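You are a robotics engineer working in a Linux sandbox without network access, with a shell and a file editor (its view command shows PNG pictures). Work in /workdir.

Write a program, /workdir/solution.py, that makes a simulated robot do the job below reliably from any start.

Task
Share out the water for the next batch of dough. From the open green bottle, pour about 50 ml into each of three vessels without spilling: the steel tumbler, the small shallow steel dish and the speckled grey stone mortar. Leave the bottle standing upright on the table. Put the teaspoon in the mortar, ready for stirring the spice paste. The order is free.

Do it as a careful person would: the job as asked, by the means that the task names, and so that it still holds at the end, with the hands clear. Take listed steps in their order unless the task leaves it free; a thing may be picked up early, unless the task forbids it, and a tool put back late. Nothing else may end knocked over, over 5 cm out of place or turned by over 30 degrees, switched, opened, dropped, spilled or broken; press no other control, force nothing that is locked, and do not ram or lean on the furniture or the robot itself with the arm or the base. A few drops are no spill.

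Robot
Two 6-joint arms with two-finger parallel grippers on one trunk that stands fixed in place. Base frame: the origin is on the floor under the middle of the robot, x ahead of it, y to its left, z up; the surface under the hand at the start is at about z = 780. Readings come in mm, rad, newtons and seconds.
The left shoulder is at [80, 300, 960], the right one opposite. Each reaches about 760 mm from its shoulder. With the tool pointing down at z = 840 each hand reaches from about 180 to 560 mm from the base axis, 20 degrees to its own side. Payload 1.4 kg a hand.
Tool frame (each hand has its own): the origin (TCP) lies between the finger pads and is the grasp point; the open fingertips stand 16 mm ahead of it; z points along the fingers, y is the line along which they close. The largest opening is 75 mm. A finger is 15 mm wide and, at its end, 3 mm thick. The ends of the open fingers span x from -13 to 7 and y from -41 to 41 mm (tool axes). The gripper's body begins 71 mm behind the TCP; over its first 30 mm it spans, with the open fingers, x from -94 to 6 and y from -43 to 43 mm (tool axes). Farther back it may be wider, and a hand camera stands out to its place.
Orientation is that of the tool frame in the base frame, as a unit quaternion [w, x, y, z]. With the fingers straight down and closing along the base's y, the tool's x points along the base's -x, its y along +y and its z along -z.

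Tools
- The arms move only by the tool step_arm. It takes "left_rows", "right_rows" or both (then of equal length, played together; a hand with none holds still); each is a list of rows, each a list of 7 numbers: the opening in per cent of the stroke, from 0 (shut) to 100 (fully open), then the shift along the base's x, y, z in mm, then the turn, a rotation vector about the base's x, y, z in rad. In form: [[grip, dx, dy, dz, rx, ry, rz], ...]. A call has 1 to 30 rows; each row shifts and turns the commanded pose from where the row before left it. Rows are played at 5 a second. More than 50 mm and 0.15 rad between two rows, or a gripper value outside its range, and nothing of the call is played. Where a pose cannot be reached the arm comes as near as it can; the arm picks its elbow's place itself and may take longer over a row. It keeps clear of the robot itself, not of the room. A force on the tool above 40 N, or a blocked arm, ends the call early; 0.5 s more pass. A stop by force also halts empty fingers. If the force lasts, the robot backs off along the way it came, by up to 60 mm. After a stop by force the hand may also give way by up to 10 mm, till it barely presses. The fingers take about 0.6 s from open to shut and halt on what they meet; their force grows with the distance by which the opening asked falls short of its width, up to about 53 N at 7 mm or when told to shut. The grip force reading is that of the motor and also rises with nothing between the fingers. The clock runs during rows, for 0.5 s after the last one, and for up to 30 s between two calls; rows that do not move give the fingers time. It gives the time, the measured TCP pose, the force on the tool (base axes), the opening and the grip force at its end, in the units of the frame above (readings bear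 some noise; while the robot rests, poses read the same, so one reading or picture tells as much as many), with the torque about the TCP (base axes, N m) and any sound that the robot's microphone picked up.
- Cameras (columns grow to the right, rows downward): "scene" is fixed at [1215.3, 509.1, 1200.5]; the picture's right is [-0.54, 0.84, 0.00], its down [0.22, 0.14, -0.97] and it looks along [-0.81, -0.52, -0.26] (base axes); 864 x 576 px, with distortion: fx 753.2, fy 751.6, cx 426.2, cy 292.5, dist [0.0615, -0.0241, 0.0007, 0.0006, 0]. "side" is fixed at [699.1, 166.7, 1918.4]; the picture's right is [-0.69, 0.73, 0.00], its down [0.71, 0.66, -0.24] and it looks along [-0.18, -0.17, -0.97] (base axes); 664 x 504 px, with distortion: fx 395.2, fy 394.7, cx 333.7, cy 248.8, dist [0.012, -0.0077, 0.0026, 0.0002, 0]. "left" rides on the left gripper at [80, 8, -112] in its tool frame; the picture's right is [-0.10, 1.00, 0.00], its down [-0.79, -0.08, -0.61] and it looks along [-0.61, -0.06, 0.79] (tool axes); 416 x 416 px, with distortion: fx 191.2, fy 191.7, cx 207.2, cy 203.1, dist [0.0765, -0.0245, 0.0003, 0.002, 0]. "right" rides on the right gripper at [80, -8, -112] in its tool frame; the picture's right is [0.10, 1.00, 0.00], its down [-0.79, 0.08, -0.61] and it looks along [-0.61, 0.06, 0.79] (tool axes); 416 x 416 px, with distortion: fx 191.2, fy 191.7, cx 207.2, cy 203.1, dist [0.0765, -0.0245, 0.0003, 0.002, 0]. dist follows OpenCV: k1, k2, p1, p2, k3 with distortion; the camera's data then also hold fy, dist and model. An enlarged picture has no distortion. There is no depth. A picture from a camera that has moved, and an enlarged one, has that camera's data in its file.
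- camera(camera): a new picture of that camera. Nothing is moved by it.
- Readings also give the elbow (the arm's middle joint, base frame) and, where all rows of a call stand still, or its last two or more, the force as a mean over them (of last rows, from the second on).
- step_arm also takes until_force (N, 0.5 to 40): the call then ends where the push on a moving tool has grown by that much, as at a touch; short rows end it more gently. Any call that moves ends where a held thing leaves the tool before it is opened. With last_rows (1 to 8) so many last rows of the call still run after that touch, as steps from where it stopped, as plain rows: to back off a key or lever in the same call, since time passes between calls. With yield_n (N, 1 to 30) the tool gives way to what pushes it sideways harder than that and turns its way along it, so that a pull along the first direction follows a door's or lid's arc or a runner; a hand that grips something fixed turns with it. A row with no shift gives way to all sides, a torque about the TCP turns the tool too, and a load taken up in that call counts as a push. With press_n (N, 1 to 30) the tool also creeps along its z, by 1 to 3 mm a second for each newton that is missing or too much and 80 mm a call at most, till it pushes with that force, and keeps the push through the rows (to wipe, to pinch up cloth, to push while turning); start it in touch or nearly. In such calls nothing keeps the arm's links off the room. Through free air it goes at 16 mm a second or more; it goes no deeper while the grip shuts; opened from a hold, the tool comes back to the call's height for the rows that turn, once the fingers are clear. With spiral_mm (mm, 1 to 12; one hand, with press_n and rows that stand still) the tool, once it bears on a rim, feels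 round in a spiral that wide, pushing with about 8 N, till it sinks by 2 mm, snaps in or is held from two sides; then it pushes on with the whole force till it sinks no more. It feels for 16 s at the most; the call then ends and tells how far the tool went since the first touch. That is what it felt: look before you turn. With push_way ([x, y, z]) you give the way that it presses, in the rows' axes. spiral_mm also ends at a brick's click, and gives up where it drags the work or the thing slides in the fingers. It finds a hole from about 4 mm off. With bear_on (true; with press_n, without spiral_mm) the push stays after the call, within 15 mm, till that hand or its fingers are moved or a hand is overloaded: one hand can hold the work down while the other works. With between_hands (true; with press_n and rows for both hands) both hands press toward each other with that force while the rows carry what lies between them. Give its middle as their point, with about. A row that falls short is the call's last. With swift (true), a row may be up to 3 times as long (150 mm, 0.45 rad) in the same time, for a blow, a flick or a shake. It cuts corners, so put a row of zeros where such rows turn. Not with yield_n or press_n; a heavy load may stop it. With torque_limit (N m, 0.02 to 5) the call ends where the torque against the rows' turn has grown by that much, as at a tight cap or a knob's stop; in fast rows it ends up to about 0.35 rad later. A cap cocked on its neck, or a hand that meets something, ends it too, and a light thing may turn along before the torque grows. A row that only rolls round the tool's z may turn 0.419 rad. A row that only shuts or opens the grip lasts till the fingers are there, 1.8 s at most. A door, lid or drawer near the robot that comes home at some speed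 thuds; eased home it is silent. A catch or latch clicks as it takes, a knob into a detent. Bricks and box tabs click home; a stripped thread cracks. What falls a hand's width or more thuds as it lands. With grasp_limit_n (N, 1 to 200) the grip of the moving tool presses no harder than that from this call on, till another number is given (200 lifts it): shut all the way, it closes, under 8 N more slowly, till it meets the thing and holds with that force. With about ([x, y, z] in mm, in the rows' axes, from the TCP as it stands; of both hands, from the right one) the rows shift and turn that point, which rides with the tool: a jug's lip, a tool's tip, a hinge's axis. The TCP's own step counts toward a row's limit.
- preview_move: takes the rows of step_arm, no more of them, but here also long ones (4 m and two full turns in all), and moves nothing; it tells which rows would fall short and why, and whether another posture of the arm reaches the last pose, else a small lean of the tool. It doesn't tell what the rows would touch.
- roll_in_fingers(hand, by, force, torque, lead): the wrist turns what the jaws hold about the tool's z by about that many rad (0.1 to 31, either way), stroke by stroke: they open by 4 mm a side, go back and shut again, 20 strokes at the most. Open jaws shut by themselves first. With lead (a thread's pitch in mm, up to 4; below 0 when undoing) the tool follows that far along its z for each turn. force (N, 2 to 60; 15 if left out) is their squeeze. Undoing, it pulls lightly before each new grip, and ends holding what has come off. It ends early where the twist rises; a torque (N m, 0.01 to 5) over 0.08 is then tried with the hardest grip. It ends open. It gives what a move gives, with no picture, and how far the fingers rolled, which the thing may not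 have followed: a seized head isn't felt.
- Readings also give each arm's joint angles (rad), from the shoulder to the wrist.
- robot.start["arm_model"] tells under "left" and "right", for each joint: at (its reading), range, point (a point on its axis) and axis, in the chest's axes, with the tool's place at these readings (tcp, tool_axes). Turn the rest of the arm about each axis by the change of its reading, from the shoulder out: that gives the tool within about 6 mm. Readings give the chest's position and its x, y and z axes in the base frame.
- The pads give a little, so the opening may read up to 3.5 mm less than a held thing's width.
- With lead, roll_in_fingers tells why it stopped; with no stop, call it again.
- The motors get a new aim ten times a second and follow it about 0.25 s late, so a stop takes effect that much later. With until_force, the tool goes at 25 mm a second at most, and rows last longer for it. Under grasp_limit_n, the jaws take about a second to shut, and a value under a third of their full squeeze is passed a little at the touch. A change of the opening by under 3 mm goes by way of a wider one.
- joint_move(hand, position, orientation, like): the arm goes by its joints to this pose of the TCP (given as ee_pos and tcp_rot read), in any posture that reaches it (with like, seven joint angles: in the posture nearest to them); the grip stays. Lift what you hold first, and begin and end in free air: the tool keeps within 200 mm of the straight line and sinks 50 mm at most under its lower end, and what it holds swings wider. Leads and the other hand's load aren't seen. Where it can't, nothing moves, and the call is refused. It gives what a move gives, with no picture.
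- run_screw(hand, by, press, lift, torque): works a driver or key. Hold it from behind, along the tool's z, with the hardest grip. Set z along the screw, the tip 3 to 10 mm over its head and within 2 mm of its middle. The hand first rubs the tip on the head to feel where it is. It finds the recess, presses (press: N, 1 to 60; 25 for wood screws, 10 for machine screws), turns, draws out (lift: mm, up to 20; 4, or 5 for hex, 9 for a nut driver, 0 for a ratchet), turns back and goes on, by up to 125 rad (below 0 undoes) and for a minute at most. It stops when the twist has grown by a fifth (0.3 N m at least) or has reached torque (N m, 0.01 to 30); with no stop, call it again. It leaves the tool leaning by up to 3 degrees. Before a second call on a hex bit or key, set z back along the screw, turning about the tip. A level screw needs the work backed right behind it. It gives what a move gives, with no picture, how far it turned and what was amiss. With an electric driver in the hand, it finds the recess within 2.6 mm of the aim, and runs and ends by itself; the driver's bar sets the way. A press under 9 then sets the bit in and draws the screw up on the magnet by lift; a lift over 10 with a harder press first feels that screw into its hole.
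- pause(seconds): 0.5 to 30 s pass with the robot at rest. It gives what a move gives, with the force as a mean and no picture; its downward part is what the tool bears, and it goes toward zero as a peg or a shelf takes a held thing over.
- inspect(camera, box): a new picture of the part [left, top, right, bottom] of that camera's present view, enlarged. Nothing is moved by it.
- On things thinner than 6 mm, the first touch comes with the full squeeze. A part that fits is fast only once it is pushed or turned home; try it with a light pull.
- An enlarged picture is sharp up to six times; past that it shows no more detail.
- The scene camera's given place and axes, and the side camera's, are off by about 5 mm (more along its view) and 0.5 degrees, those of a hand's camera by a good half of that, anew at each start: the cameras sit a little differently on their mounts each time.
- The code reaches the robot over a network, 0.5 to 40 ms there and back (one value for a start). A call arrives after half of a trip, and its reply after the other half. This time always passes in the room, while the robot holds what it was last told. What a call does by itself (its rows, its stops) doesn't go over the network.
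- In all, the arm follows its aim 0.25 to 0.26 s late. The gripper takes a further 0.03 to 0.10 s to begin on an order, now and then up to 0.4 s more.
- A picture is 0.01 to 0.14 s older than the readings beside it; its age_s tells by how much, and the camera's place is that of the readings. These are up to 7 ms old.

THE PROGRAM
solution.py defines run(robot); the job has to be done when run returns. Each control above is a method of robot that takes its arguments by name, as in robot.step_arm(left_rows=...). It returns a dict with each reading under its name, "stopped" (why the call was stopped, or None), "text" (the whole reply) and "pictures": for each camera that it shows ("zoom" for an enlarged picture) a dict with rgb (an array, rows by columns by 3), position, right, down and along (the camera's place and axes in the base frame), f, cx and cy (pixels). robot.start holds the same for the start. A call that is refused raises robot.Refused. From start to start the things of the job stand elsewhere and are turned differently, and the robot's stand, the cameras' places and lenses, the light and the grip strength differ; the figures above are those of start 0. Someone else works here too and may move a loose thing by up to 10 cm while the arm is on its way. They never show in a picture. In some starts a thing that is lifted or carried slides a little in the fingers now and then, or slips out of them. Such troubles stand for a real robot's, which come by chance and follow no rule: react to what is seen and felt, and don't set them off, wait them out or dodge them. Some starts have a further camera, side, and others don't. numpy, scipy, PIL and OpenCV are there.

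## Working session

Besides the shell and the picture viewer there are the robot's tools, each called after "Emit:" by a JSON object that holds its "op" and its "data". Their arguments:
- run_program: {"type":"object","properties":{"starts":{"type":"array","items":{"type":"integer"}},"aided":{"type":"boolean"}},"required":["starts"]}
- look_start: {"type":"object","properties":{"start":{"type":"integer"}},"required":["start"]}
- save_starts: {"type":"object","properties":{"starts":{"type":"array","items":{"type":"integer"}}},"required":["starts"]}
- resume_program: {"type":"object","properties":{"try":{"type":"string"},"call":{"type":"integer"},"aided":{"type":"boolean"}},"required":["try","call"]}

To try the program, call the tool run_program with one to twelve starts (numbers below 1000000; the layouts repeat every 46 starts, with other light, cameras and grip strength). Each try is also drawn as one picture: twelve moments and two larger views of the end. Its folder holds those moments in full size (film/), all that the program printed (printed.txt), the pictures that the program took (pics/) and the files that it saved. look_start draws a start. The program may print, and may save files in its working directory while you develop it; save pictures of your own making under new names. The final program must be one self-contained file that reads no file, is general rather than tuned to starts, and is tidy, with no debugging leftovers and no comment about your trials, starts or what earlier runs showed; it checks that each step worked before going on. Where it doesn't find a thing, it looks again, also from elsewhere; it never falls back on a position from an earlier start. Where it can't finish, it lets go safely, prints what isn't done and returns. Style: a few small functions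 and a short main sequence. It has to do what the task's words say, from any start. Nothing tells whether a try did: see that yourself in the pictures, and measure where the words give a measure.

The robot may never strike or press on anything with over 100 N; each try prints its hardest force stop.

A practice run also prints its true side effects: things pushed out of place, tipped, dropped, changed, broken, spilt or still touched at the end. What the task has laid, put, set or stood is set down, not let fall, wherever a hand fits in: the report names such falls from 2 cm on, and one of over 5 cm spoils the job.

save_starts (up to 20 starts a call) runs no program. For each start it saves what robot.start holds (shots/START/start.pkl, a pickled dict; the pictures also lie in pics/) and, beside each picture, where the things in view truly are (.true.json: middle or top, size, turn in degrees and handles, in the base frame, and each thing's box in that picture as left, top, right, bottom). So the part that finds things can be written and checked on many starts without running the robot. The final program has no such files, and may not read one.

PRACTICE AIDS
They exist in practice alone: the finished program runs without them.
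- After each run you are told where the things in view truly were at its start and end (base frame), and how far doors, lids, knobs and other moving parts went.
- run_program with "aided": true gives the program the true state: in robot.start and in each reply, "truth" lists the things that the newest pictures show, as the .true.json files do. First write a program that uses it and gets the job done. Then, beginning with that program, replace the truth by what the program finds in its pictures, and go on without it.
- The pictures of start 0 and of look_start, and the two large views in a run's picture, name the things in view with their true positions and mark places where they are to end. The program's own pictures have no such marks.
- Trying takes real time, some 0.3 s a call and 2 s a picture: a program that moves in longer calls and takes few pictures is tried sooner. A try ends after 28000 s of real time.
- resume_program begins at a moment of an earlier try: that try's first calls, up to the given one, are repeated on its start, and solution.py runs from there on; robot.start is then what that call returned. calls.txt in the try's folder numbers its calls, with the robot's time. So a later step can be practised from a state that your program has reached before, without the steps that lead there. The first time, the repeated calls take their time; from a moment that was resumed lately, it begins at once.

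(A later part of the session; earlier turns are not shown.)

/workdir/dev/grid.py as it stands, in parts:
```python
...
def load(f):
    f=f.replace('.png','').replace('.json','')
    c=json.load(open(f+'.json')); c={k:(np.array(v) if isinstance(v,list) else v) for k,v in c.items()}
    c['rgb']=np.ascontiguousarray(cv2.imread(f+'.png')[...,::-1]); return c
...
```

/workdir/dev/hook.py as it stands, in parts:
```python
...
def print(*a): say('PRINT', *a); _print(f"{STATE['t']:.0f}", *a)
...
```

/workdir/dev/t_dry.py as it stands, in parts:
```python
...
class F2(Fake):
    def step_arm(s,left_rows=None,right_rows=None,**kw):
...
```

Emit:
{"op": "resume_program", "data": {"try": "017_start26", "call": 71, "aided": true}}

```text
start 26: the program ran to its end; ended at 141 s after 13 calls; force stops 0; side effects: bottle tipped; bottle is still touched; picture: runs/018_start26/film.png
truly, at the start (base frame, mm): green water bottle middle [411.0, -142.0, 907.0], turned -165.0 degrees; steel tumbler middle [586.0, -127.0, 828.0], turned -41.0 degrees; small steel dish middle [391.0, 57.0, 795.0], turned 165.0 degrees; mortar middle [456.0, -530.0, 825.0], turned 52.0 degrees; work table top [805.0, 300.0, 780.0], turned -90.0 degrees; teaspoon middle [321.0, -264.0, 787.0], turned -99.0 degrees; bottle cap middle [330.0, -90.0, 789.0], turned -90.0 degrees; striped board middle [672.0, 309.0, 788.0], turned -73.0 degrees; hanging ring middle [622.0, 463.0, 785.0], turned to -0.4 degrees (shut -1.0, open 100.0); dough strand middle [710.0, 305.0, 798.0]; kitchen scale tare button middle [654.0, -505.0, 799.0], slid to -0.0 (shut 0.0, open 2.0); kitchen scale middle [740.0, -450.0, 789.0], turned -90.0 degrees; dough scrap middle [726.0, 34.0, 794.0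]; dough lump middle [780.0, 88.0, 812.0]; dough ring middle [824.0, 369.0, 786.0]; dough ring middle [828.0, 344.0, 786.0]
truly, at the end (base frame, mm): green water bottle middle [368.0, -603.0, 990.0], turned 124.0 degrees; steel tumbler middle [586.0, -127.0, 828.0], turned -41.0 degrees; small steel dish middle [391.0, 57.0, 795.0], turned 165.0 degrees; mortar middle [456.0, -530.0, 825.0], turned 52.0 degrees; work table top [805.0, 300.0, 780.0], turned -90.0 degrees; teaspoon middle [321.0, -264.0, 787.0], turned -99.0 degrees; bottle cap middle [330.0, -90.0, 789.0], turned -90.0 degrees; kitchen scale tare button middle [654.0, -505.0, 799.0], slid to -0.0 (shut 0.0, open 2.0); dough scrap middle [726.0, 34.0, 794.0]
truly, parts that move: hanging ring turns from -1 (shut) to 100 (open) degrees: -0.4 at the start, -0.4 to -0.4 on the way, -0.4 at the end; kitchen scale tare button slides from 0 (shut) to 2 (open) mm: -0 at the start, -0 to -0 on the way, -0 at the end
.628, 0.808, -1.484]
left_elbow: [105.6, 274.5, 1221.7]
right_ee_pos: [338.7, -629.6, 1047.7]
right_tcp_rot: [0.363, -0.213, 0.755, -0.502]
right_force: [0.0, 0.3, 0.3]
right_ft_torque: [-0.01, -0.08, -0.02]
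right_opening: 72.1
right_gripper_force: 33.7
right_joint angles: [-0.834, -0.211, 0.0, 2.429, -0.412, 1.41, -1.258]
right_elbow: [35.3, -276.7, 1220.6]
right joints allow a turn about the tool's z of: [3.316, -0.698]
chest position: [0.1, 0.1, 960.0]
chest axes: [[1.0, 0.0, 0.0], [0.0, 1.0, 0.0001], [0.0, -0.0001, 1.0]]
stops so far: 1
stopped in row 1 (right hand): the arm was blocked; the commanded pose is now the measured one
pause t 135.7 None pos [338.7, -629.6, 1047.6] J [-47.8, -12.1, 0.0, 139.2, -23.6, 80.8, -72.1] F [1.1, 0.2, 0.5] T [0.0, -0.05, 0.01]
[0, 0, 0, -0.03, 0, 0] t 136.9 stopped in row 1 (right hand): the arm was blocked; the commanded pose is now the measured one pos [335.7, -625.0, 1029.3] J [-47.8, -11.7, 0.0, 140.5, -22.3, 80.7, -72.1] F [0.2, 0.1, -0.5] T [-0.02, -0.07, 0.05]
t: 136.9
left_ee_pos: [420.3, -0.1, 1084.6]
left_tcp_rot: [0.477, 0.798, 0.341, -0.137]
left_force: [-0.2, 0.2, -0.8]
left_ft_torque: [-0.02, 0.01, -0.02]
left_opening: 75.0
left_gripper_force: 0.0
left_joint angles: [0.517, 0.126, 0.0, 1.595, 0.628, 0.808, -1.484]
left_elbow: [105.6, 274.5, 1221.7]
right_ee_pos: [335.7, -625.0, 1029.3]
right_tcp_rot: [0.355, -0.215, 0.77, -0.484]
right_force: [0.2, 0.1, -0.5]
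right_ft_torque: [-0.02, -0.07, 0.05]
right_opening: 72.1
right_gripper_force: 34.0
right_joint angles: [-0.834, -0.204, 0.0, 2.452, -0.389, 1.408, -1.258]
right_elbow: [36.8, -273.8, 1217.9]
right joints allow a turn about the tool's z of: [3.316, -0.698]
chest position: [0.1, 0.1, 960.0]
chest axes: [[1.0, 0.0, 0.0], [0.0, 1.0, 0.0], [0.0, 0.0, 1.0]]
stops so far: 2
stopped in row 1 (right hand): the arm was blocked; the commanded pose is now the measured one
pause t 138.4 None pos [335.6, -625.0, 1029.2] J [-47.8, -11.7, 0.0, 140.5, -22.3, 80.7, -72.1] F [-0.1, -0.2, -0.6] T [0.04, -0.06, 0.0]
[0, 0, 0, 0, 0.03, 0] t 139.2 None pos [334.0, -623.4, 1023.1] J [-47.6, -11.7, 0.0, 140.5, -20.6, 81.1, -72.9] F [-1.8, 1.4, -3.3] T [-0.01, -0.14, 0.01]
[0, 0, 0, 0, -0.03, 0] t 139.9 None pos [335.7, -624.8, 1027.7] J [-47.6, -11.6, 0.0, 140.6, -22.3, 81.0, -72.2] F [-1.0, 0.0, 0.3] T [0.05, 0.06, 0.03]
[0, 0, 0, 0, 0, 0.03] t 140.7 None pos [337.1, -622.8, 1025.3] J [-48.5, -11.6, 0.0, 140.8, -22.2, 78.0, -72.4] F [0.6, 1.1, 0.0] T [0.12, -0.1, -0.05]
```

```bash
cd /workdir; cat runs/018_start26/printed.txt | grep -v "^left_\|^right_[a-z]*:\|^chest" | cut -c1-260 | head -40; python3 - <<'E'
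import sys; sys.path.insert(0,'/workdir/dev')
import pickle,numpy as np
s=pickle.load(open('/workdir/shots/0/start.pkl','rb'))
for j in s['arm_model']['right']['joints'] if 'joints' in s['arm_model']['right'] else s['arm_model']['right']: print(j)
E
```

```text
start t 128.4 None pos [342.0, -633.3, 1061.4] J [-47.8, -11.5, 0.0, 139.9, -29.0, 80.8, -73.3] F [2.2, -2.8, -2.7] T [0.11, -0.07, 0.05]
t: 128.4
right_ee_pos: [342.0, -633.3, 1061.4]
right_tcp_rot: [0.371, -0.218, 0.73, -0.532]
right_ft_torque: [0.11, -0.07, 0.05]
right_gripper_force: 34.3
right_joint angles: [-0.834, -0.201, 0.0, 2.442, -0.506, 1.41, -1.279]
left joints allow a turn about the tool's z of: [0.524, -3.665]
pause t 129.9 None pos [341.9, -633.3, 1061.3] J [-47.8, -11.5, 0.0, 139.9, -29.0, 80.8, -73.3] F [2.7, -2.9, -2.5] T [0.09, -0.09, 0.04]
[0, 0, 0, 0, 0, 0] t 130.7 None pos [341.9, -633.3, 1061.3] J [-47.8, -11.5, 0.0, 139.9, -29.0, 80.8, -73.3] F [3.4, -3.2, -2.6] T [0.08, -0.1, 0.06]
[0, 0, 3, 0, 0, 0] t 131.4 None pos [341.8, -633.1, 1061.2] J [-47.8, -11.6, 0.0, 139.9, -28.8, 80.9, -73.3] F [1.4, -2.0, -5.1] T [0.05, -0.1, 0.02]
[0, 0, 3, 0, 0, 0] t 132.2 None pos [341.2, -632.0, 1062.0] J [-47.7, -12.0, 0.0, 139.8, -28.2, 80.9, -73.3] F [2.2, -0.8, -5.5] T [0.01, -0.14, 0.04]
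[0, 0, 0, 0.03, 0, 0] t 132.9 None pos [340.3, -632.4, 1061.7] J [-47.9, -12.3, 0.0, 138.8, -25.7, 80.8, -72.8] F [1.5, -0.3, -5.1] T [-0.03, -0.11, -0.01]
[0, 0, -6, 0, 0, 0] t 134.1 stopped in row 1 (right hand): the arm was blocked; the commanded pose is now the measured one pos [338.7, -629.6, 1047.7] J [-47.8, -12.1, 0.0, 139.2, -23.6, 80.8, -72.1] F [0.0, 0.3, 0.3] T [-0.01, -0.08, -0.02]
t: 134.1
right_ee_pos: [338.7, -629.6, 1047.7]
right_tcp_rot: [0.363, -0.213, 0.755, -0.502]
right_ft_torque: [-0.01, -0.08, -0.02]
right_gripper_force: 33.7
right_joint angles: [-0.834, -0.211, 0.0, 2.429, -0.412, 1.41, -1.258]
right joints allow a turn about the tool's z of: [3.316, -0.698]
stops so far: 1
stopped in row 1 (right hand): the arm was blocked; the commanded pose is now the measured one
pause t 135.7 None pos [338.7, -629.6, 1047.6] J [-47.8, -12.1, 0.0, 139.2, -23.6, 80.8, -72.1] F [1.1, 0.2, 0.5] T [0.0, -0.05, 0.01]
[0, 0, 0, -0.03, 0, 0] t 136.9 stopped in row 1 (right hand): the arm was blocked; the commanded pose is now the measured one pos [335.7, -625.0, 1029.3] J [-47.8, -11.7, 0.0, 140.5, -22.3, 80.7, -72.1] F [0.2, 0.1, -0.5] T [-0.02, -0.07, 0.05]
t: 136.9
right_ee_pos: [335.7, -625.0, 1029.3]
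right_tcp_rot: [0.355, -0.215, 0.77, -0.484]
right_ft_torque: [-0.02, -0.07, 0.05]
right_gripper_force: 34.0
right_joint angles: [-0.834, -0.204, 0.0, 2.452, -0.389, 1.408, -1.258]
right joints allow a turn about the tool's z of: [3.316, -0.698]
stops so far: 2
stopped in row 1 (right hand): the arm was blocked; the commanded pose is now the measured one
pause t 138.4 None pos [335.6, -625.0, 1029.2] J [-47.8, -11.7, 0.0, 140.5, -22.3, 80.7, -72.1] F [-0.1, -0.2, -0.6] T [0.04, -0.06, 0.0]
[0, 0, 0, 0, 0.03, 0] t 139.2 None pos [334.0, -623.4, 1023.1] J [-47.6, -11.7, 0.0, 140.5, -20.6, 81.1, -72.9] F [-1.8, 1.4, -3.3] T [-0.01, -0.14, 0.01]
[0, 0, 0, 0, -0.03, 0] t 139.9 None pos [335.7, -624.8, 1027.7] J [-47.6, -11.6, 0.0, 140.6, -22.3, 81.0, -72.2] F [-1.0, 0.0, 0.3] T [0.05, 0.06, 0.03]
[0, 0, 0, 0, 0, 0.03] t 140.7 None pos [337.1, -622.8, 1025.3] J [-48.5, -11.6, 0.0, 140.8, -22.2, 78.0, -72.4] F [0.6, 1.1, 0.0] T [0.12, -0.1, -0.05]
at
range
point
axis
slides
tcp
tool_axes
```

```bash
cd /workdir; cat > dev/dbg1.py <<'E'
def run(robot):
    def show(tag, r):
        print(tag, 't', r['t'], 'BLOCKED' if r.get('stopped') else '', 'pos', r['right_ee_pos'], 'J', np.degrees(r['right_joint angles']).round(1).tolist(), 'F', r['right_force'], 'T', r['right_ft_torque'], 'L', r['left_ee_pos'])
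    show('start', robot.start)
    p = robot.preview_move(right_rows=[[0]*7]); print({k: v for k, v in p.items() if k != 'pictures'})
    p = robot.preview_move(right_rows=[[0, 0, 0, 900, 0, 0, 0]]); print({k: v for k, v in p.items() if k != 'pictures'})
    for row in ([0,0,-3,0,0,0], [0,0,-3,0,0,0], [0,0,3,0,0,0], [0,0,3,0,0,0], [0,0,0,0.03,0,0], [0,0,0,-0.03,0,0], [0,0,10,0,0,0], [0,0,-10,0,0,0], [0,0,0,0.03,0,0], [0,0,0,-0.03,0,0], [0,0,0,-0.03,0,0],[0,0,0,0.03,0,0], [0,0,20,0,0,0], [0,0,-20,0,0,0]):
        r = robot.step_arm(right_rows=[[0, *row]]); show(str(row), r)
E
cat src/a_geom.py dev/dbg1.py > solution.py
```

```text
(no output)
```

Emit:
{"op": "resume_program", "data": {"try": "017_start26", "call": 71, "aided": true}}

```text
start 26: the program ran to its end; ended at 140 s after 16 calls; force stops 0; side effects: bottle tipped; bottle is still touched; picture: runs/019_start26/film.png
truly, at the start (base frame, mm): green water bottle middle [411.0, -142.0, 907.0], turned -165.0 degrees; steel tumbler middle [586.0, -127.0, 828.0], turned -41.0 degrees; small steel dish middle [391.0, 57.0, 795.0], turned 165.0 degrees; mortar middle [456.0, -530.0, 825.0], turned 52.0 degrees; work table top [805.0, 300.0, 780.0], turned -90.0 degrees; teaspoon middle [321.0, -264.0, 787.0], turned -99.0 degrees; bottle cap middle [330.0, -90.0, 789.0], turned -90.0 degrees; striped board middle [672.0, 309.0, 788.0], turned -73.0 degrees; hanging ring middle [622.0, 463.0, 785.0], turned to -0.4 degrees (shut -1.0, open 100.0); dough strand middle [710.0, 305.0, 798.0]; kitchen scale tare button middle [654.0, -505.0, 799.0], slid to -0.0 (shut 0.0, open 2.0); kitchen scale middle [740.0, -450.0, 789.0], turned -90.0 degrees; dough scrap middle [726.0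, 34.0, 794.0]; dough lump middle [780.0, 88.0, 812.0]; dough ring middle [824.0, 369.0, 786.0]; dough ring middle [828.0, 344.0, 786.0]
truly, at the end (base frame, mm): green water bottle middle [368.0, -606.0, 989.0], turned 122.0 degrees; steel tumbler middle [586.0, -127.0, 828.0], turned -41.0 degrees; small steel dish middle [391.0, 57.0, 795.0], turned 165.0 degrees; mortar middle [456.0, -530.0, 825.0], turned 52.0 degrees; work table top [805.0, 300.0, 780.0], turned -90.0 degrees; teaspoon middle [321.0, -264.0, 787.0], turned -99.0 degrees; bottle cap middle [330.0, -90.0, 789.0], turned -90.0 degrees; kitchen scale tare button middle [654.0, -505.0, 799.0], slid to -0.0 (shut 0.0, open 2.0); dough scrap middle [726.0, 34.0, 794.0]
truly, parts that move: hanging ring turns from -1 (shut) to 100 (open) degrees: -0.4 at the start, -0.4 to -0.4 on the way, -0.4 at the end; kitchen scale tare button slides from 0 (shut) to 2 (open) mm: -0 at the start, -0 to -0 on the way, -0 at the end
13.0, 33.0, 802.0], [726.0, 16.0, 799.0]], 'top_z': 804.0}]}
[0, 0, -3, 0, 0, 0] t 129.2  pos [341.6, -633.0, 1059.9] J [-47.8, -11.5, 0.0, 140.2, -29.3, 80.8, -73.3] F [3.2, -4.2, -0.8] T [0.17, -0.02, 0.09] L [419.9, -0.9, 1084.5]
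[0, 0, -3, 0, 0, 0] t 130.4 BLOCKED pos [339.1, -629.0, 1041.3] J [-47.8, -11.2, 0.0, 141.0, -27.1, 80.7, -72.5] F [-0.7, 0.3, -0.5] T [0.0, -0.08, 0.01] L [420.3, -0.5, 1084.4]
[0, 0, 3, 0, 0, 0] t 131.2  pos [338.7, -629.2, 1040.9] J [-47.8, -11.2, 0.0, 141.0, -26.8, 80.7, -72.5] F [1.2, -0.2, -4.6] T [-0.07, -0.09, 0.01] L [420.3, -0.5, 1084.4]
[0, 0, 3, 0, 0, 0] t 131.9  pos [338.6, -628.4, 1037.8] J [-47.8, -11.2, 0.0, 140.9, -26.1, 80.7, -72.5] F [-1.4, 3.3, -3.6] T [0.0, -0.12, -0.02] L [420.3, -0.5, 1084.4]
[0, 0, 0, 0.03, 0, 0] t 132.7  pos [338.6, -627.3, 1033.8] J [-47.9, -11.2, 0.0, 140.1, -23.7, 80.3, -71.4] F [0.4, 0.4, -6.6] T [-0.05, -0.11, 0.01] L [420.3, -0.5, 1084.4]
[0, 0, 0, -0.03, 0, 0] t 133.9 BLOCKED pos [337.2, -624.9, 1023.7] J [-47.8, -11.0, 0.0, 140.5, -22.3, 80.3, -71.3] F [0.0, 0.3, 0.4] T [-0.02, -0.09, -0.02] L [420.4, -0.2, 1084.7]
[0, 0, 10, 0, 0, 0] t 134.7  pos [335.9, -623.5, 1018.7] J [-47.8, -11.0, 0.0, 140.0, -20.0, 80.3, -71.3] F [1.5, 0.4, -6.8] T [-0.03, -0.15, -0.03] L [420.3, -0.2, 1084.7]
[0, 0, -10, 0, 0, 0] t 135.4  pos [337.5, -624.8, 1023.6] J [-47.7, -11.0, 0.0, 140.3, -21.9, 80.3, -71.3] F [0.4, 0.8, 0.7] T [0.09, -0.01, -0.03] L [420.3, -0.2, 1084.7]
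[0, 0, 0, 0.03, 0, 0] t 136.3  pos [336.0, -622.3, 1015.9] J [-47.8, -10.9, 0.0, 140.2, -19.9, 80.1, -70.3] F [-1.9, 2.6, -5.5] T [-0.04, -0.17, 0.03] L [420.3, -0.3, 1084.7]
[0, 0, 0, -0.03, 0, 0] t 137.1  pos [337.5, -622.8, 1021.0] J [-47.6, -11.0, 0.0, 140.8, -22.4, 80.2, -70.8] F [-1.1, -0.7, 0.1] T [0.12, -0.03, 0.03] L [420.4, -0.2, 1084.7]
[0, 0, 0, -0.03, 0, 0] t 137.8  pos [336.8, -623.8, 1021.3] J [-47.5, -10.8, 0.0, 141.7, -24.3, 80.7, -71.8] F [-1.7, 2.1, 0.4] T [0.11, -0.01, -0.02] L [420.3, -0.3, 1084.7]
[0, 0, 0, 0.03, 0, 0] t 138.7  pos [335.2, -623.0, 1016.2] J [-47.7, -10.8, 0.0, 141.6, -23.0, 80.6, -71.3] F [-2.3, 3.0, -5.9] T [-0.03, -0.19, 0.04] L [420.3, -0.3, 1084.7]
[0, 0, 20, 0, 0, 0] t 139.4  pos [337.3, -622.6, 1028.5] J [-47.4, -12.0, 0.0, 138.4, -17.7, 80.7, -71.2] F [0.2, -1.7, -7.6] T [-0.08, -0.17, 0.03] L [420.4, -0.2, 1084.7]
[0, 0, -20, 0, 0, 0] t 140.1  pos [337.6, -623.6, 1023.6] J [-47.5, -11.1, 0.0, 140.5, -22.2, 80.6, -71.3] F [-0.6, -0.5, 2.2] T [0.13, 0.03, 0.01] L [420.3, -0.3, 1084.7]
```

```bash
cd /workdir; head -3 runs/019_start26/printed.txt | cut -c1-1200; python3 - <<'E'
import re,glob,numpy as np
for f in sorted(glob.glob('runs/01[47]*/log.txt')):
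    B=[];E=[]
    for l in open(f):
        m=re.search(r'settle r .*err\(tool\) \[(.*?)\] \[(.*?)\] bias \[(.*?)\]',l)
        if m and int(l.split()[0])<400: B.append([float(x) for x in m[3].split()]); E.append(np.linalg.norm([float(x) for x in m[1].split()]))
    if B: B=np.array(B); print(f[5:16],len(B),B.min(0),B.max(0),np.round(np.percentile(E,[50,90,100]),1))
E
```

```text
start t 128.4  pos [342.0, -633.3, 1061.4] J [-47.8, -11.5, 0.0, 139.9, -29.0, 80.8, -73.3] F [2.2, -2.8, -2.7] T [0.11, -0.07, 0.05] L [420.9, -1.5, 1085.8]
{'stopped': None, 'text': 'every row is in reach', 'every row is in reach': '', 'truth': [{'name': 'green water bottle', 'centre': [375.0, -617.0, 1023.0], 'size': [73.0, 71.0, 254.0], 'yaw': 123.0, 'tilt': 68, 'foot_top_z': [928.0, 1118.0]}, {'name': 'steel tumbler', 'centre': [586.0, -127.0, 828.0], 'size': [73.0, 71.0, 95.0], 'yaw': -41.0, 'tilt': 0, 'foot_top_z': [780.0, 875.0]}, {'name': 'small steel dish', 'centre': [391.0, 57.0, 795.0], 'size': [101.0, 101.0, 31.0], 'yaw': 165.0, 'tilt': 0, 'foot_top_z': [780.0, 811.0]}, {'name': 'mortar', 'centre': [456.0, -530.0, 825.0], 'size': [130.0, 127.0, 90.0], 'yaw': 52.0, 'tilt': 0, 'foot_top_z': [780.0, 870.0]}, {'name': 'work table', 'top': [805.0, 300.0, 780.0], 'size': [1760.0, 1070.0], 'yaw': -90.0}, {'name': 'teaspoon', 'centre': [321.0, -264.0, 787.0], 'size': [140.0, 29.0, 14.0], 'yaw': -99.0, 'tilt': 0, 'foot_top_z': [780.0, 794.0], 'handles': [[324.0, -245.0, 787.0]]}, {'name': 'bottle cap', 'centre': [330.0, -90.0, 789.0], 'size': [41.0, 41.0, 19.0], 'yaw': -90.0, 'tilt': 0, 'foot_top_z': [780.0, 799.0]}, {'name': 'kitchen scale tare button', 'centre': [654.0, -505.0, 799.0], 'handles': [[654.0, -505.0, 801.0]], 'moves':
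{'stopped': None, 'text': 'right hand would fall short: row 1 (row 1: the arm is stretched; short by 571.0 mm and 0.0 rad; no clear posture reaches the last pose from here)', 'right hand would fall short': 'row 1 (row 1: the arm is stretched; short by 571.0 mm and 0.0 rad; no clear posture reaches the last pose from here)', 'truth': [{'name': 'green water bottle', 'centre': [375.0, -617.0, 1023.0], 'size': [73.0, 71.0, 254.0], 'yaw': 123.0, 'tilt': 68, 'foot_top_z': [928.0, 1118.0]}, {'name': 'steel tumbler', 'centre': [586.0, -127.0, 828.0], 'size': [73.0, 71.0, 95.0], 'yaw': -41.0, 'tilt': 0, 'foot_top_z': [780.0, 875.0]}, {'name': 'small steel dish', 'centre': [391.0, 57.0, 795.0], 'size': [101.0, 101.0, 31.0], 'yaw': 165.0, 'tilt': 0, 'foot_top_z': [780.0, 811.0]}, {'name': 'mortar', 'centre': [456.0, -530.0, 825.0], 'size': [130.0, 127.0, 90.0], 'yaw': 52.0, 'tilt': 0, 'foot_top_z': [780.0, 870.0]}, {'name': 'work table', 'top': [805.0, 300.0, 780.0], 'size': [1760.0, 1070.0], 'yaw': -90.0}, {'name': 'teaspoon', 'centre': [321.0, -264.0, 787.0], 'size': [140.0, 29.0, 14.0], 'yaw': -99.0, 'tilt': 0, 'foot_top_z': [780.0, 794.0], 'handles': [[324.0, -245.0, 787.0]]}, {'name': 'b
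014_start10 40 [-0.5 -1.  -1.7 -3.4 -0.6 -0.8] [0.4 1.  0.3 0.5 0.6 3.3] [1.7 4.  5.7]
014_start12 40 [-0.4 -1.2 -1.4 -4.1 -0.5 -1.2] [0.3 0.5 0.1 0.7 0.6 0.8] [2.4 4.9 6.8]
014_start13 39 [-0.2 -1.2 -1.4 -3.7 -1.  -1.3] [0.3 0.3 0.3 0.8 0.6 0.9] [2.7 4.2 5.9]
014_start19 42 [-0.5 -1.3 -1.9 -3.1 -0.8 -1.5] [0.7 1.2 0.3 1.1 0.9 0.7] [1.7 4.5 7.1]
014_start23 67 [-0.5 -1.5 -1.9 -3.3 -0.6 -1.5] [0.8 0.4 0.8 1.8 1.3 0.3] [2.  3.6 5.8]
014_start24 49 [-0.5 -1.4 -1.3 -3.6 -0.9 -1.2] [1.  0.4 0.7 0.9 0.8 0.9] [1.9 4.6 7.7]
014_start31 42 [-0.2 -1.3 -1.5 -3.6 -0.9 -1.3] [ 0.5  0.7  0.2 -0.4  0.9  0.6] [1.8 4.  5.8]
014_start4/ 57 [-0.5 -1.6 -1.5 -3.7 -0.3 -1.7] [0.9 1.1 0.6 0.5 0.6 0.7] [2.5 5.4 7.7]
014_start5/ 50 [-0.4 -1.5 -1.5 -4.2 -0.5 -1.3] [0.2 0.8 0.1 0.6 0.3 0.7] [2.2 3.9 6.4]
014_start6/ 44 [-0.7 -1.7 -1.7 -3.2 -2.5 -0.4] [0.3 0.9 0.7 0.5 0.5 1.5] [2.3 4.9 5.7]
014_start9/ 42 [-0.3 -1.5 -1.4 -4.1 -0.6 -1.3] [0.5 0.7 0.5 0.2 0.7 0.9] [2.2 4.9 7.8]
017_start11 46 [-0.3 -1.3 -1.7 -3.8 -0.7 -1.3] [0.4 1.1 0.7 0.8 0.9 0.7] [2.  3.4 4.8]
017_start14 42 [-0.3 -1.5 -1.4 -3.9 -0.3 -1.4] [0.7 0.5 0.7 1.1 1.3 0.1] [2.3 3.8 7.5]
017_start15 41 [-0.4 -1.2 -1.5 -3.1 -0.5 -1.3] [0.2 0.7 0.4 0.7 1.1 0.3] [2.  3.7 5.2]
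017_start16 43 [-0.4 -1.7 -1.4 -4.1 -0.6 -1.4] [0.4 0.1 0.8 0.5 0.9 0.3] [2.  3.9 5.6]
017_start20 42 [-0.2 -1.3 -1.5 -3.9 -0.3 -1.2] [0.4 0.6 0.5 0.1 1.2 0.3] [2.1 4.7 7.9]
017_start21 42 [-0.2 -1.5 -1.7 -3.1 -0.4 -1.9] [ 0.3  0.2 -0.   0.3  1.2  0.4] [2.3 4.4 7.8]
017_start25 43 [-0.4 -1.4 -1.2 -4.2 -0.7 -1.1] [0.5 0.6 0.4 0.3 1.2 1.4] [1.9 3.8 5.6]
017_start26 27 [-1.6 -1.6 -0.8 -6.  -3.6 -3.4] [0.9 0.5 2.9 1.4 2.1 3.9] [1.5 4.8 7.1]
017_start27 47 [-0.3 -1.6 -1.8 -3.7 -0.7 -1.4] [0.4 0.9 0.  1.1 0.7 0.3] [2.3 4.6 7.9]
017_start30 18 [-0.6 -1.5 -1.3 -3.2 -0.5 -1.6] [0.2 1.1 1.  5.2 0.9 0.5] [ 1.7  3.8 18.6]
017_start32 41 [-0.4 -1.3 -1.6 -3.9 -0.8 -1.3] [ 0.3  0.5 -0.   1.6  0.5  0.2] [1.8 4.7 7.7]
017_start8/ 43 [-0.3 -1.3 -1.5 -4.3 -0.5 -1.5] [0.3 0.9 0.3 0.6 0.7 0.1] [2.4 5.2 6.7]
```

```bash
cd /workdir; cat > dev/dbg1.py <<'E'
def run(robot):
    def show(tag, r):
        print(tag, 't', r['t'], r.get('stopped'), 'pos', r['right_ee_pos'], 'J', np.degrees(r['right_joint angles']).round(1).tolist(), 'F', r['right_force'], 'L', r['left_ee_pos'], 'op', r['right_opening'], r['right_gripper_force'],
              'short', [robot.preview_move(right_rows=[[0, *d, 0, 0, 0]])['text'].split('short by')[-1][:22] for d in ([0, 0, 900], [700, -700, 0])])
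    s = robot.start; show('start', s)
    for row in ([0,0,-3,0,0,0], [0,0,-3,0,0,0], [0,0,-3,0,0,0], [0,0,-3,0,0,0]):
        r = robot.step_arm(right_rows=[[0, *row]]); show(str(row), r)
        if r['stopped']: break
    for dz in (0, 0, 20, 0):
        r = robot.joint_move(hand='right', position=list(np.add(s['right_ee_pos'], [0, 0, dz])), orientation=s['right_tcp_rot'], like=r['right_joint angles']); show(f'jm {dz}', r)
        r = robot.step_arm(right_rows=[[0]*7]); show('zero', r)
    print([k for k in robot.inspect(camera='scene', box=[0, 0, 500, 400])])
E
cat src/a_geom.py dev/dbg1.py > solution.py
```

```text
(no output)
```

Emit:
{"op": "resume_program", "data": {"try": "017_start26", "call": 71}}

```text
start 26: the program ran to its end; ended at 138 s after 33 calls; force stops 0; side effects: bottle tipped; bottle is still touched; picture: runs/020_start26/film.png
truly, at the start (base frame, mm): green water bottle middle [411.0, -142.0, 907.0], turned -165.0 degrees; steel tumbler middle [586.0, -127.0, 828.0], turned -41.0 degrees; small steel dish middle [391.0, 57.0, 795.0], turned 165.0 degrees; mortar middle [456.0, -530.0, 825.0], turned 52.0 degrees; work table top [805.0, 300.0, 780.0], turned -90.0 degrees; teaspoon middle [321.0, -264.0, 787.0], turned -99.0 degrees; bottle cap middle [330.0, -90.0, 789.0], turned -90.0 degrees; striped board middle [672.0, 309.0, 788.0], turned -73.0 degrees; hanging ring middle [622.0, 463.0, 785.0], turned to -0.4 degrees (shut -1.0, open 100.0); dough strand middle [710.0, 305.0, 798.0]; kitchen scale tare button middle [654.0, -505.0, 799.0], slid to -0.0 (shut 0.0, open 2.0); kitchen scale middle [740.0, -450.0, 789.0], turned -90.0 degrees; dough scrap middle [726.0, 34.0, 794.0]; dough lump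 middle [780.0, 88.0, 812.0]; dough ring middle [824.0, 369.0, 786.0]; dough ring middle [828.0, 344.0, 786.0]
truly, at the end (base frame, mm): green water bottle middle [369.0, -609.0, 994.0], turned 123.0 degrees; steel tumbler middle [586.0, -127.0, 828.0], turned -41.0 degrees; small steel dish middle [391.0, 57.0, 795.0], turned 165.0 degrees; mortar middle [456.0, -530.0, 825.0], turned 52.0 degrees; work table top [805.0, 300.0, 780.0], turned -90.0 degrees; teaspoon middle [321.0, -264.0, 787.0], turned -99.0 degrees; bottle cap middle [330.0, -90.0, 789.0], turned -90.0 degrees; kitchen scale tare button middle [654.0, -505.0, 799.0], slid to -0.0 (shut 0.0, open 2.0); dough scrap middle [726.0, 34.0, 794.0]
truly, parts that move: hanging ring turns from -1 (shut) to 100 (open) degrees: -0.4 at the start, -0.4 to -0.4 on the way, -0.4 at the end; kitchen scale tare button slides from 0 (shut) to 2 (open) mm: -0 at the start, -0 to -0 on the way, -0 at the end
7] L [420.9, -1.5, 1085.8] op 72.1 34.3 short [' 571.0 mm and 0.0 rad;', ' 671.0 mm and 0.0 rad;']
[0, 0, -3, 0, 0, 0] t 129.2 None pos [341.6, -633.0, 1059.9] J [-47.8, -11.5, 0.0, 140.2, -29.3, 80.8, -73.3] F [3.2, -4.2, -0.8] L [419.9, -0.9, 1084.5] op 72.1 33.9 short [' 568.0 mm and 0.0 rad;', ' 670.0 mm and 0.0 rad;']
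[0, 0, -3, 0, 0, 0] t 130.5 stopped in row 1 (right hand): the arm was blocked; the commanded pose is now the measured one pos [339.1, -628.9, 1041.1] J [-47.8, -11.2, 0.0, 141.0, -27.1, 80.7, -72.5] F [-0.7, 0.5, -0.4] L [420.3, -0.5, 1084.4] op 72.1 33.3 short [' 562.0 mm and 0.0 rad;', ' 670.0 mm and 0.0 rad;']
jm 0 t 131.3 None pos [339.9, -627.8, 1039.6] J [-47.6, -11.2, 0.0, 141.0, -26.7, 80.7, -72.5] F [-3.9, 4.2, -3.2] L [420.3, -0.5, 1084.4] op 72.1 34.1 short [' 568.0 mm and 0.0 rad;', ' 674.0 mm and 0.0 rad;']
zero t 132.1 None pos [339.4, -628.2, 1039.6] J [-47.7, -11.2, 0.0, 141.0, -26.7, 80.7, -72.5] F [-1.1, 2.6, -2.0] L [420.3, -0.5, 1084.4] op 72.1 33.4 short [' 568.0 mm and 0.0 rad;', ' 674.0 mm and 0.0 rad;']
jm 0 t 132.9 None pos [339.4, -628.3, 1039.6] J [-47.7, -11.2, 0.0, 141.0, -26.7, 80.7, -72.5] F [-1.0, 1.2, -2.5] L [420.3, -0.5, 1084.4] op 72.1 34.2 short [' 567.0 mm and 0.0 rad;', ' 674.0 mm and 0.0 rad;']
zero t 133.7 None pos [339.4, -628.3, 1039.6] J [-47.7, -11.2, 0.0, 141.0, -26.7, 80.7, -72.5] F [-0.9, 1.5, -2.4] L [420.3, -0.5, 1084.4] op 72.1 33.9 short [' 567.0 mm and 0.0 rad;', ' 674.0 mm and 0.0 rad;']
jm 20 t 134.6 None pos [340.0, -629.3, 1049.3] J [-47.7, -12.1, 0.0, 137.9, -21.4, 80.8, -72.5] F [0.5, -0.5, -6.5] L [420.3, -0.5, 1084.4] op 72.1 34.1 short [' 586.0 mm and 0.0 rad;', ' 679.0 mm and 0.0 rad;']
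zero t 135.4 None pos [340.0, -629.4, 1049.3] J [-47.7, -12.1, 0.0, 137.9, -21.5, 80.8, -72.5] F [1.5, -0.4, -5.2] L [420.3, -0.5, 1084.4] op 72.1 34.3 short [' 586.0 mm and 0.0 rad;', ' 679.0 mm and 0.0 rad;']
jm 0 t 136.2 None pos [340.3, -630.1, 1044.3] J [-47.7, -11.2, 0.0, 140.1, -26.0, 80.7, -72.5] F [0.2, -0.2, 1.6] L [420.3, -0.5, 1084.4] op 72.1 33.8 short [' 567.0 mm and 0.0 rad;', ' 674.0 mm and 0.0 rad;']
zero t 137.5 stopped in row 1 (right hand): the arm was blocked; the commanded pose is now the measured one pos [338.0, -626.8, 1029.4] J [-47.7, -11.0, 0.0, 140.3, -23.2, 80.6, -71.8] F [-0.6, 0.2, -0.2] L [420.2, -0.2, 1084.5] op 72.1 33.6 short [' 565.0 mm and 0.0 rad;', ' 674.0 mm and 0.0 rad;']
['stopped', 'text', '1.45 times; it has an f, cx and cy of its own', 'pictures']
```

```bash
cd /workdir; awk '$1>545 && $1<615' runs/017_start27/log.txt | cut -c1-200 | grep -v "slid by"; grep -h -B6 "jaws . 0 .*" runs/01[457]*/log.txt | grep "    z \|jaws . 0 [0-9]\." | cut -c1-60 | awk '{ if ($2=="z") printf "%s/%s/%s ", $3,$5,$7; else print "-> open", $5 }'
```

```text
546   jaws r 100 75.3 [343.6 226.9 896.7] err(tool) [-0.2  0.4 -0.8] [ 0.1 -0.3  0.1] bias [0. 0. 0. 0. 0. 0.] call 438
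548 examine 1.1 bottle [345.1 227.7 906.8] tilt 0.0 votes 1.64 true [350.0, 230.0, 907.0] yaw -139.0 tilt 0 z [780.0, 1034.0] off [-0.2  0.5  0.1  2.2  1.  -3.7]
557   settle r [ 284.1 -190.5  874. ] err(tool) [-0.1  0.8  0.3] [ 0.1 -0.2 -0.1] bias [-0.2  0.4 -0.4  0.7  0.1 -0. ]
557 examine 3.5 spoon [ 301.2 -238.7  787. ] tilt 0.0 yaw -74 votes 1.66 true [311.0, -234.0, 787.0] yaw -74.0 tilt 0 z [780.0, 794.0] off [-0.1  0.5  0.1  1.9  1.2 -3.5]
560   settle r [ 287.4 -190.7  850.7] err(tool) [ 0.  -0.  -1.4] [ 0.3 -0.   0.2] bias [-0.2  0.4 -0.4  0.7  0.1 -0. ]
560 examine 0.5 spoon [ 301.6 -238.7  787. ] tilt 0.0 yaw -74 votes 1.72 true [311.0, -234.0, 787.0] yaw -74.0 tilt 0 z [780.0, 794.0] off [-0.1  0.5  0.1  1.8  1.2 -3.4]
563   jaws r 40.0 30.4 [ 286.  -192.5  848.8] err(tool) [0.7 2.1 0.9] [-0.3  0.1  0. ] bias [-0.2  0.4 -0.4  0.7  0.1 -0. ] call 450
565   settle r [ 286.9 -192.2  807.5] err(tool) [0.7 1.2 1. ] [-0.2  0.2  0.2] bias [-0.1  0.8 -0.3  0.3  0.1 -0.3]
566     z 799.2 lag -0.1 push 1.4
567     z 796.1 lag 2.7 push 5.0
568     z 795.9 lag 5.5 push 7.6
568     z 795.6 lag 8.3 push 10.5
570   jaws r 0 8.0 [ 286.7 -194.4  795.5] err(tool) [ 4.9  2.1 -7.1] [-0.4  1.4 -0.6] bias [-0.1  0.8 -0.3  0.3  0.1 -0.3] call 457
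573 PRINT spoon: the fingers missed the spoon
575   jaws r 100 75.3 [ 286.2 -193.   879.9] err(tool) [0.3 2.  4.7] [-1.   0.8 -0.4] bias [-0.1  0.8 -0.3  0.3  0.1 -0.3] call 460
578   jaws r 100 75.3 [ 284.1 -180.2 1002.6] err(tool) [ 0.8 -0.6  5.8] [-0.9  0.9 -0.2] bias [-0.1  0.8 -0.3  0.3  0.1 -0.3] call 462
580   jaws l 100 75.2 [ 291.2  466.6 1203. ] err(tool) [-1.3  0.3  2. ] [ 0.  -0.2  0.3] bias [0. 0. 0. 0. 0. 0.] call 464
582   jaws l 100 75.2 [ 291.2  466.6 1203. ] err(tool) [-1.3  0.3  2. ] [ 0.  -0.2  0.3] bias [0. 0. 0. 0. 0. 0.] call 465
587   settle r [ 286.9 -191.7  875.8] err(tool) [ 0.8  1.1 -1.3] [ 0.1 -0.  -0.1] bias [-0.1  0.8 -0.3  0.3  0.1 -0.3]
587 examine 51.3 spoon [ 279.  -192.5  787. ] tilt 0.0 yaw -72 votes 0.77 true [290.0, -188.0, 787.0] yaw -70.0 tilt 18 z [776.0, 799.0] off [-0.1  0.5  0.1  1.9  1.3 -3.4]
587 PRINT spoon: the spoon has been moved
590   jaws r 100 75.3 [ 286.9 -191.9  875.7] err(tool) [ 0.8  1.  -1.1] [ 0.1  0.1 -0.1] bias [-0.1  0.8 -0.3  0.3  0.1 -0.3] call 471
594   jaws r 100 75.3 [ 283.3 -180.8  998.2] err(tool) [1.4 0.2 6.3] [-1.2  0.8 -0.5] bias [-0.1  0.8 -0.3  0.3  0.1 -0.3] call 473
596   jaws l 100 75.2 [ 291.1  466.7 1203.1] err(tool) [-1.3  0.5  2. ] [ 0.  -0.2  0.3] bias [0. 0. 0. 0. 0. 0.] call 475
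597   jaws l 100 75.2 [ 291.1  466.7 1203.1] err(tool) [-1.3  0.5  2. ] [ 0.  -0.2  0.3] bias [0. 0. 0. 0. 0. 0.] call 476
602   settle r [ 262.8 -150.7  875.7] err(tool) [ 1.3  2.1 -0.2] [-0.5  0.5  0.2] bias [-0.1  0.8 -0.3  0.3  0.1 -0.3]
602 examine 2.6 spoon [ 279.  -189.9  787. ] tilt 0.0 yaw -71 votes 0.80 true [290.0, -188.0, 787.0] yaw -70.0 tilt 18 z [776.0, 799.0] off [-0.1  0.5  0.1  2.   1.3 -3.4]
605   settle r [ 263.7 -147.   849.6] err(tool) [0.4 0.8 0.9] [-0.1  0.4 -0.1] bias [ 0.   1.4 -0.3 -0.3 -0.2 -0.3]
605 examine 1.6 spoon [ 279.9 -191.3  787. ] tilt 0.0 yaw -72 votes 0.91 true [290.0, -188.0, 787.0] yaw -70.0 tilt 18 z [776.0, 799.0] off [-0.1  0.5  0.1  2.   1.3 -3.4]
609   jaws r 40.0 30.4 [ 264.  -146.   848.9] err(tool) [-0.6  0.   1.7] [-0.2  0.1 -0.1] bias [ 0.   1.4 -0.3 -0.3 -0.2 -0.3] call 485
611   settle r [ 264.9 -147.2  808.8] err(tool) [-0.6  0.4  0.7] [-0.1  0.1 -0.1] bias [-0.4  1.2 -0.2 -0.3 -0.2 -0.3]
612     z 798.8 lag -1.7 push 1.1
613     z 795.2 lag 0.7 push 3.9
614     z 795.0 lag 3.5 push 6.5
614     z 794.5 lag 6.0 push 10.9
-> open 8.0
-> open 7.1
-> open 7.8
-> open 7.4
-> open 7.9
-> open 7.7
-> open 7.9
-> open 7.2
-> open 7.4
-> open 7.9
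-> open 2.3
801.7/1.2/1.3 796.8/2.3/1.3 795.1/3.6/4.9 795.1/6.6/8.0 -> open 8.0
802.8/2.0/2.4 797.2/2.5/1.8 794.8/3.1/4.0 794.6/5.9/9.8 794.5/8.8/13.9 -> open 7.3
799.4/0.1/2.5 796.7/3.4/4.4 796.4/6.1/5.5 -> open 7.9
803.2/3.8/1.0 797.8/4.5/1.6 796.1/5.7/0.9 793.9/6.6/3.6 -> open 7.8
799.9/0.5/1.2 798.3/4.9/5.2 798.1/7.7/6.4 -> open 6.2
800.6/-0.1/1.9 796.8/2.1/5.6 796.7/5.0/7.1 796.6/7.9/9.2 -> open 2.3
799.6/-1.2/2.5 795.6/0.8/5.5 795.4/3.6/12.4 795.2/6.4/15.1 -> open 7.6
800.6/0.1/0.7 797.1/2.6/4.9 796.9/5.4/7.7 797.0/8.5/8.6 -> open 8.2
799.8/0.5/2.4 796.0/2.7/5.0 795.9/5.6/6.5 795.7/8.4/10.0 -> open 5.4
800.5/1.1/2.8 798.6/5.3/2.8 798.3/8.0/5.1 -> open 8.0
802.3/1.8/2.8 796.2/1.7/2.1 794.1/2.6/2.1 794.1/5.6/5.2 794.1/8.6/9.3 -> open 8.2
800.4/1.1/1.6 796.6/3.3/4.8 796.3/6.0/5.7 -> open 7.9
800.5/1.2/2.6 796.4/3.1/2.6 796.1/5.8/4.7 796.0/8.7/5.9 -> open 8.2
797.5/-1.8/1.0 796.2/2.9/4.2 795.9/5.6/7.4 795.4/8.1/9.2 -> open 7.9
803.2/2.4/1.8 797.4/2.6/2.8 796.0/4.2/2.3 795.9/7.1/4.0 -> open 7.8
801.9/2.5/2.8 797.8/4.5/2.5 797.6/7.3/3.4 -> open 7.9
801.0/0.2/1.8 797.0/2.3/5.0 797.0/5.3/6.5 796.9/8.2/9.3 -> open 7.2
809.9/9.4/1.1 803.2/8.7/1.3 -> open 0.0
807.7/7.2/2.6 801.8/7.3/2.1 -> open 0.0
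806.7/6.2/1.4 800.6/6.1/3.1 -> open 0.0
810.1/9.6/1.5 802.7/8.2/2.2 -> open 0.2
810.6/10.1/2.1 803.7/9.2/3.3 -> open 0.0
805.7/5.2/2.7 800.4/5.9/1.4 797.4/5.9/1.5 793.6/5.1/2.0 793.2/7.7/3.8 -> open 7.9
799.2/-0.1/1.4 796.1/2.7/5.0 795.9/5.5/7.6 795.6/8.3/10.5 -> open 8.0
798.8/-1.7/1.1 795.2/0.7/3.9 795.0/3.5/6.5 794.5/6.0/10.9 794.4/8.9/11.8 -> open 7.9
799.1/-0.2/1.0 796.4/3.1/7.4 796.3/6.0/10.6 -> open 7.8
800.4/1.1/0.6 794.8/1.5/3.2 794.7/4.3/3.5 794.5/7.1/6.6 -> open 8.2
800.4/-0.1/2.0 796.1/1.6/3.8 796.0/4.5/5.6 795.9/7.4/8.2 -> open 8.0
```

```bash
cd /workdir; ls -t dev; ls runs | cut -c1-3 | uniq -c | tr '\n' ' '; cat $(ls -t dev/t_grip*.py dev/t_slip*.py 2>/dev/null | head -1)
```

```text
dbg1.py
t_dry.py
hook.py
t_sim.py
t_flow.py
probe.py
t_look.py
e9.py
t_dose3.py
t_show.py
t_sp2.py
t_tint.py
t_sp1.py
e8.py
t_watch.py
t_own2.py
t_mort.py
t_inm3.py
t_inm2.py
t_dose2.py
t_dose.py
t_plan.py
t_inm.py
t_own.py
t_held.py
ed.py
t_level1.py
t_level0.py
lib.py
t_sv2.py
t_sv.py
replay.py
t_cal2.py
t_cal1.py
t_cal0.py
e7.py
t_exam.py
t_creep.py
t_gpics.py
t_aim.py
stub.py
t_dbg.py
t_mask.py
t_spoon.py
t_hand.py
t_mount.py
t_fill.py
t_tips2.py
t_tips.py
t_clut.py
t_rect.py
fitted.pkl
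t_fitall.py
truecams.pkl
t_disc.py
t_shape.py
t_err2.py
t_loc.py
t_err.py
showmaps.py
showsv.py
e6.py
opt_survey.py
fake.py
t_geom.py
e5.py
e4.py
util.py
e3.py
kin.py
grid.py
e2.py
e1.py
      1 003       1 004       1 005       1 006       1 007       6 008      12 009       4 010       4 011       4 012       8 013      12 014       8 015       5 016      12 017       1 018       1 019       1 020 
```

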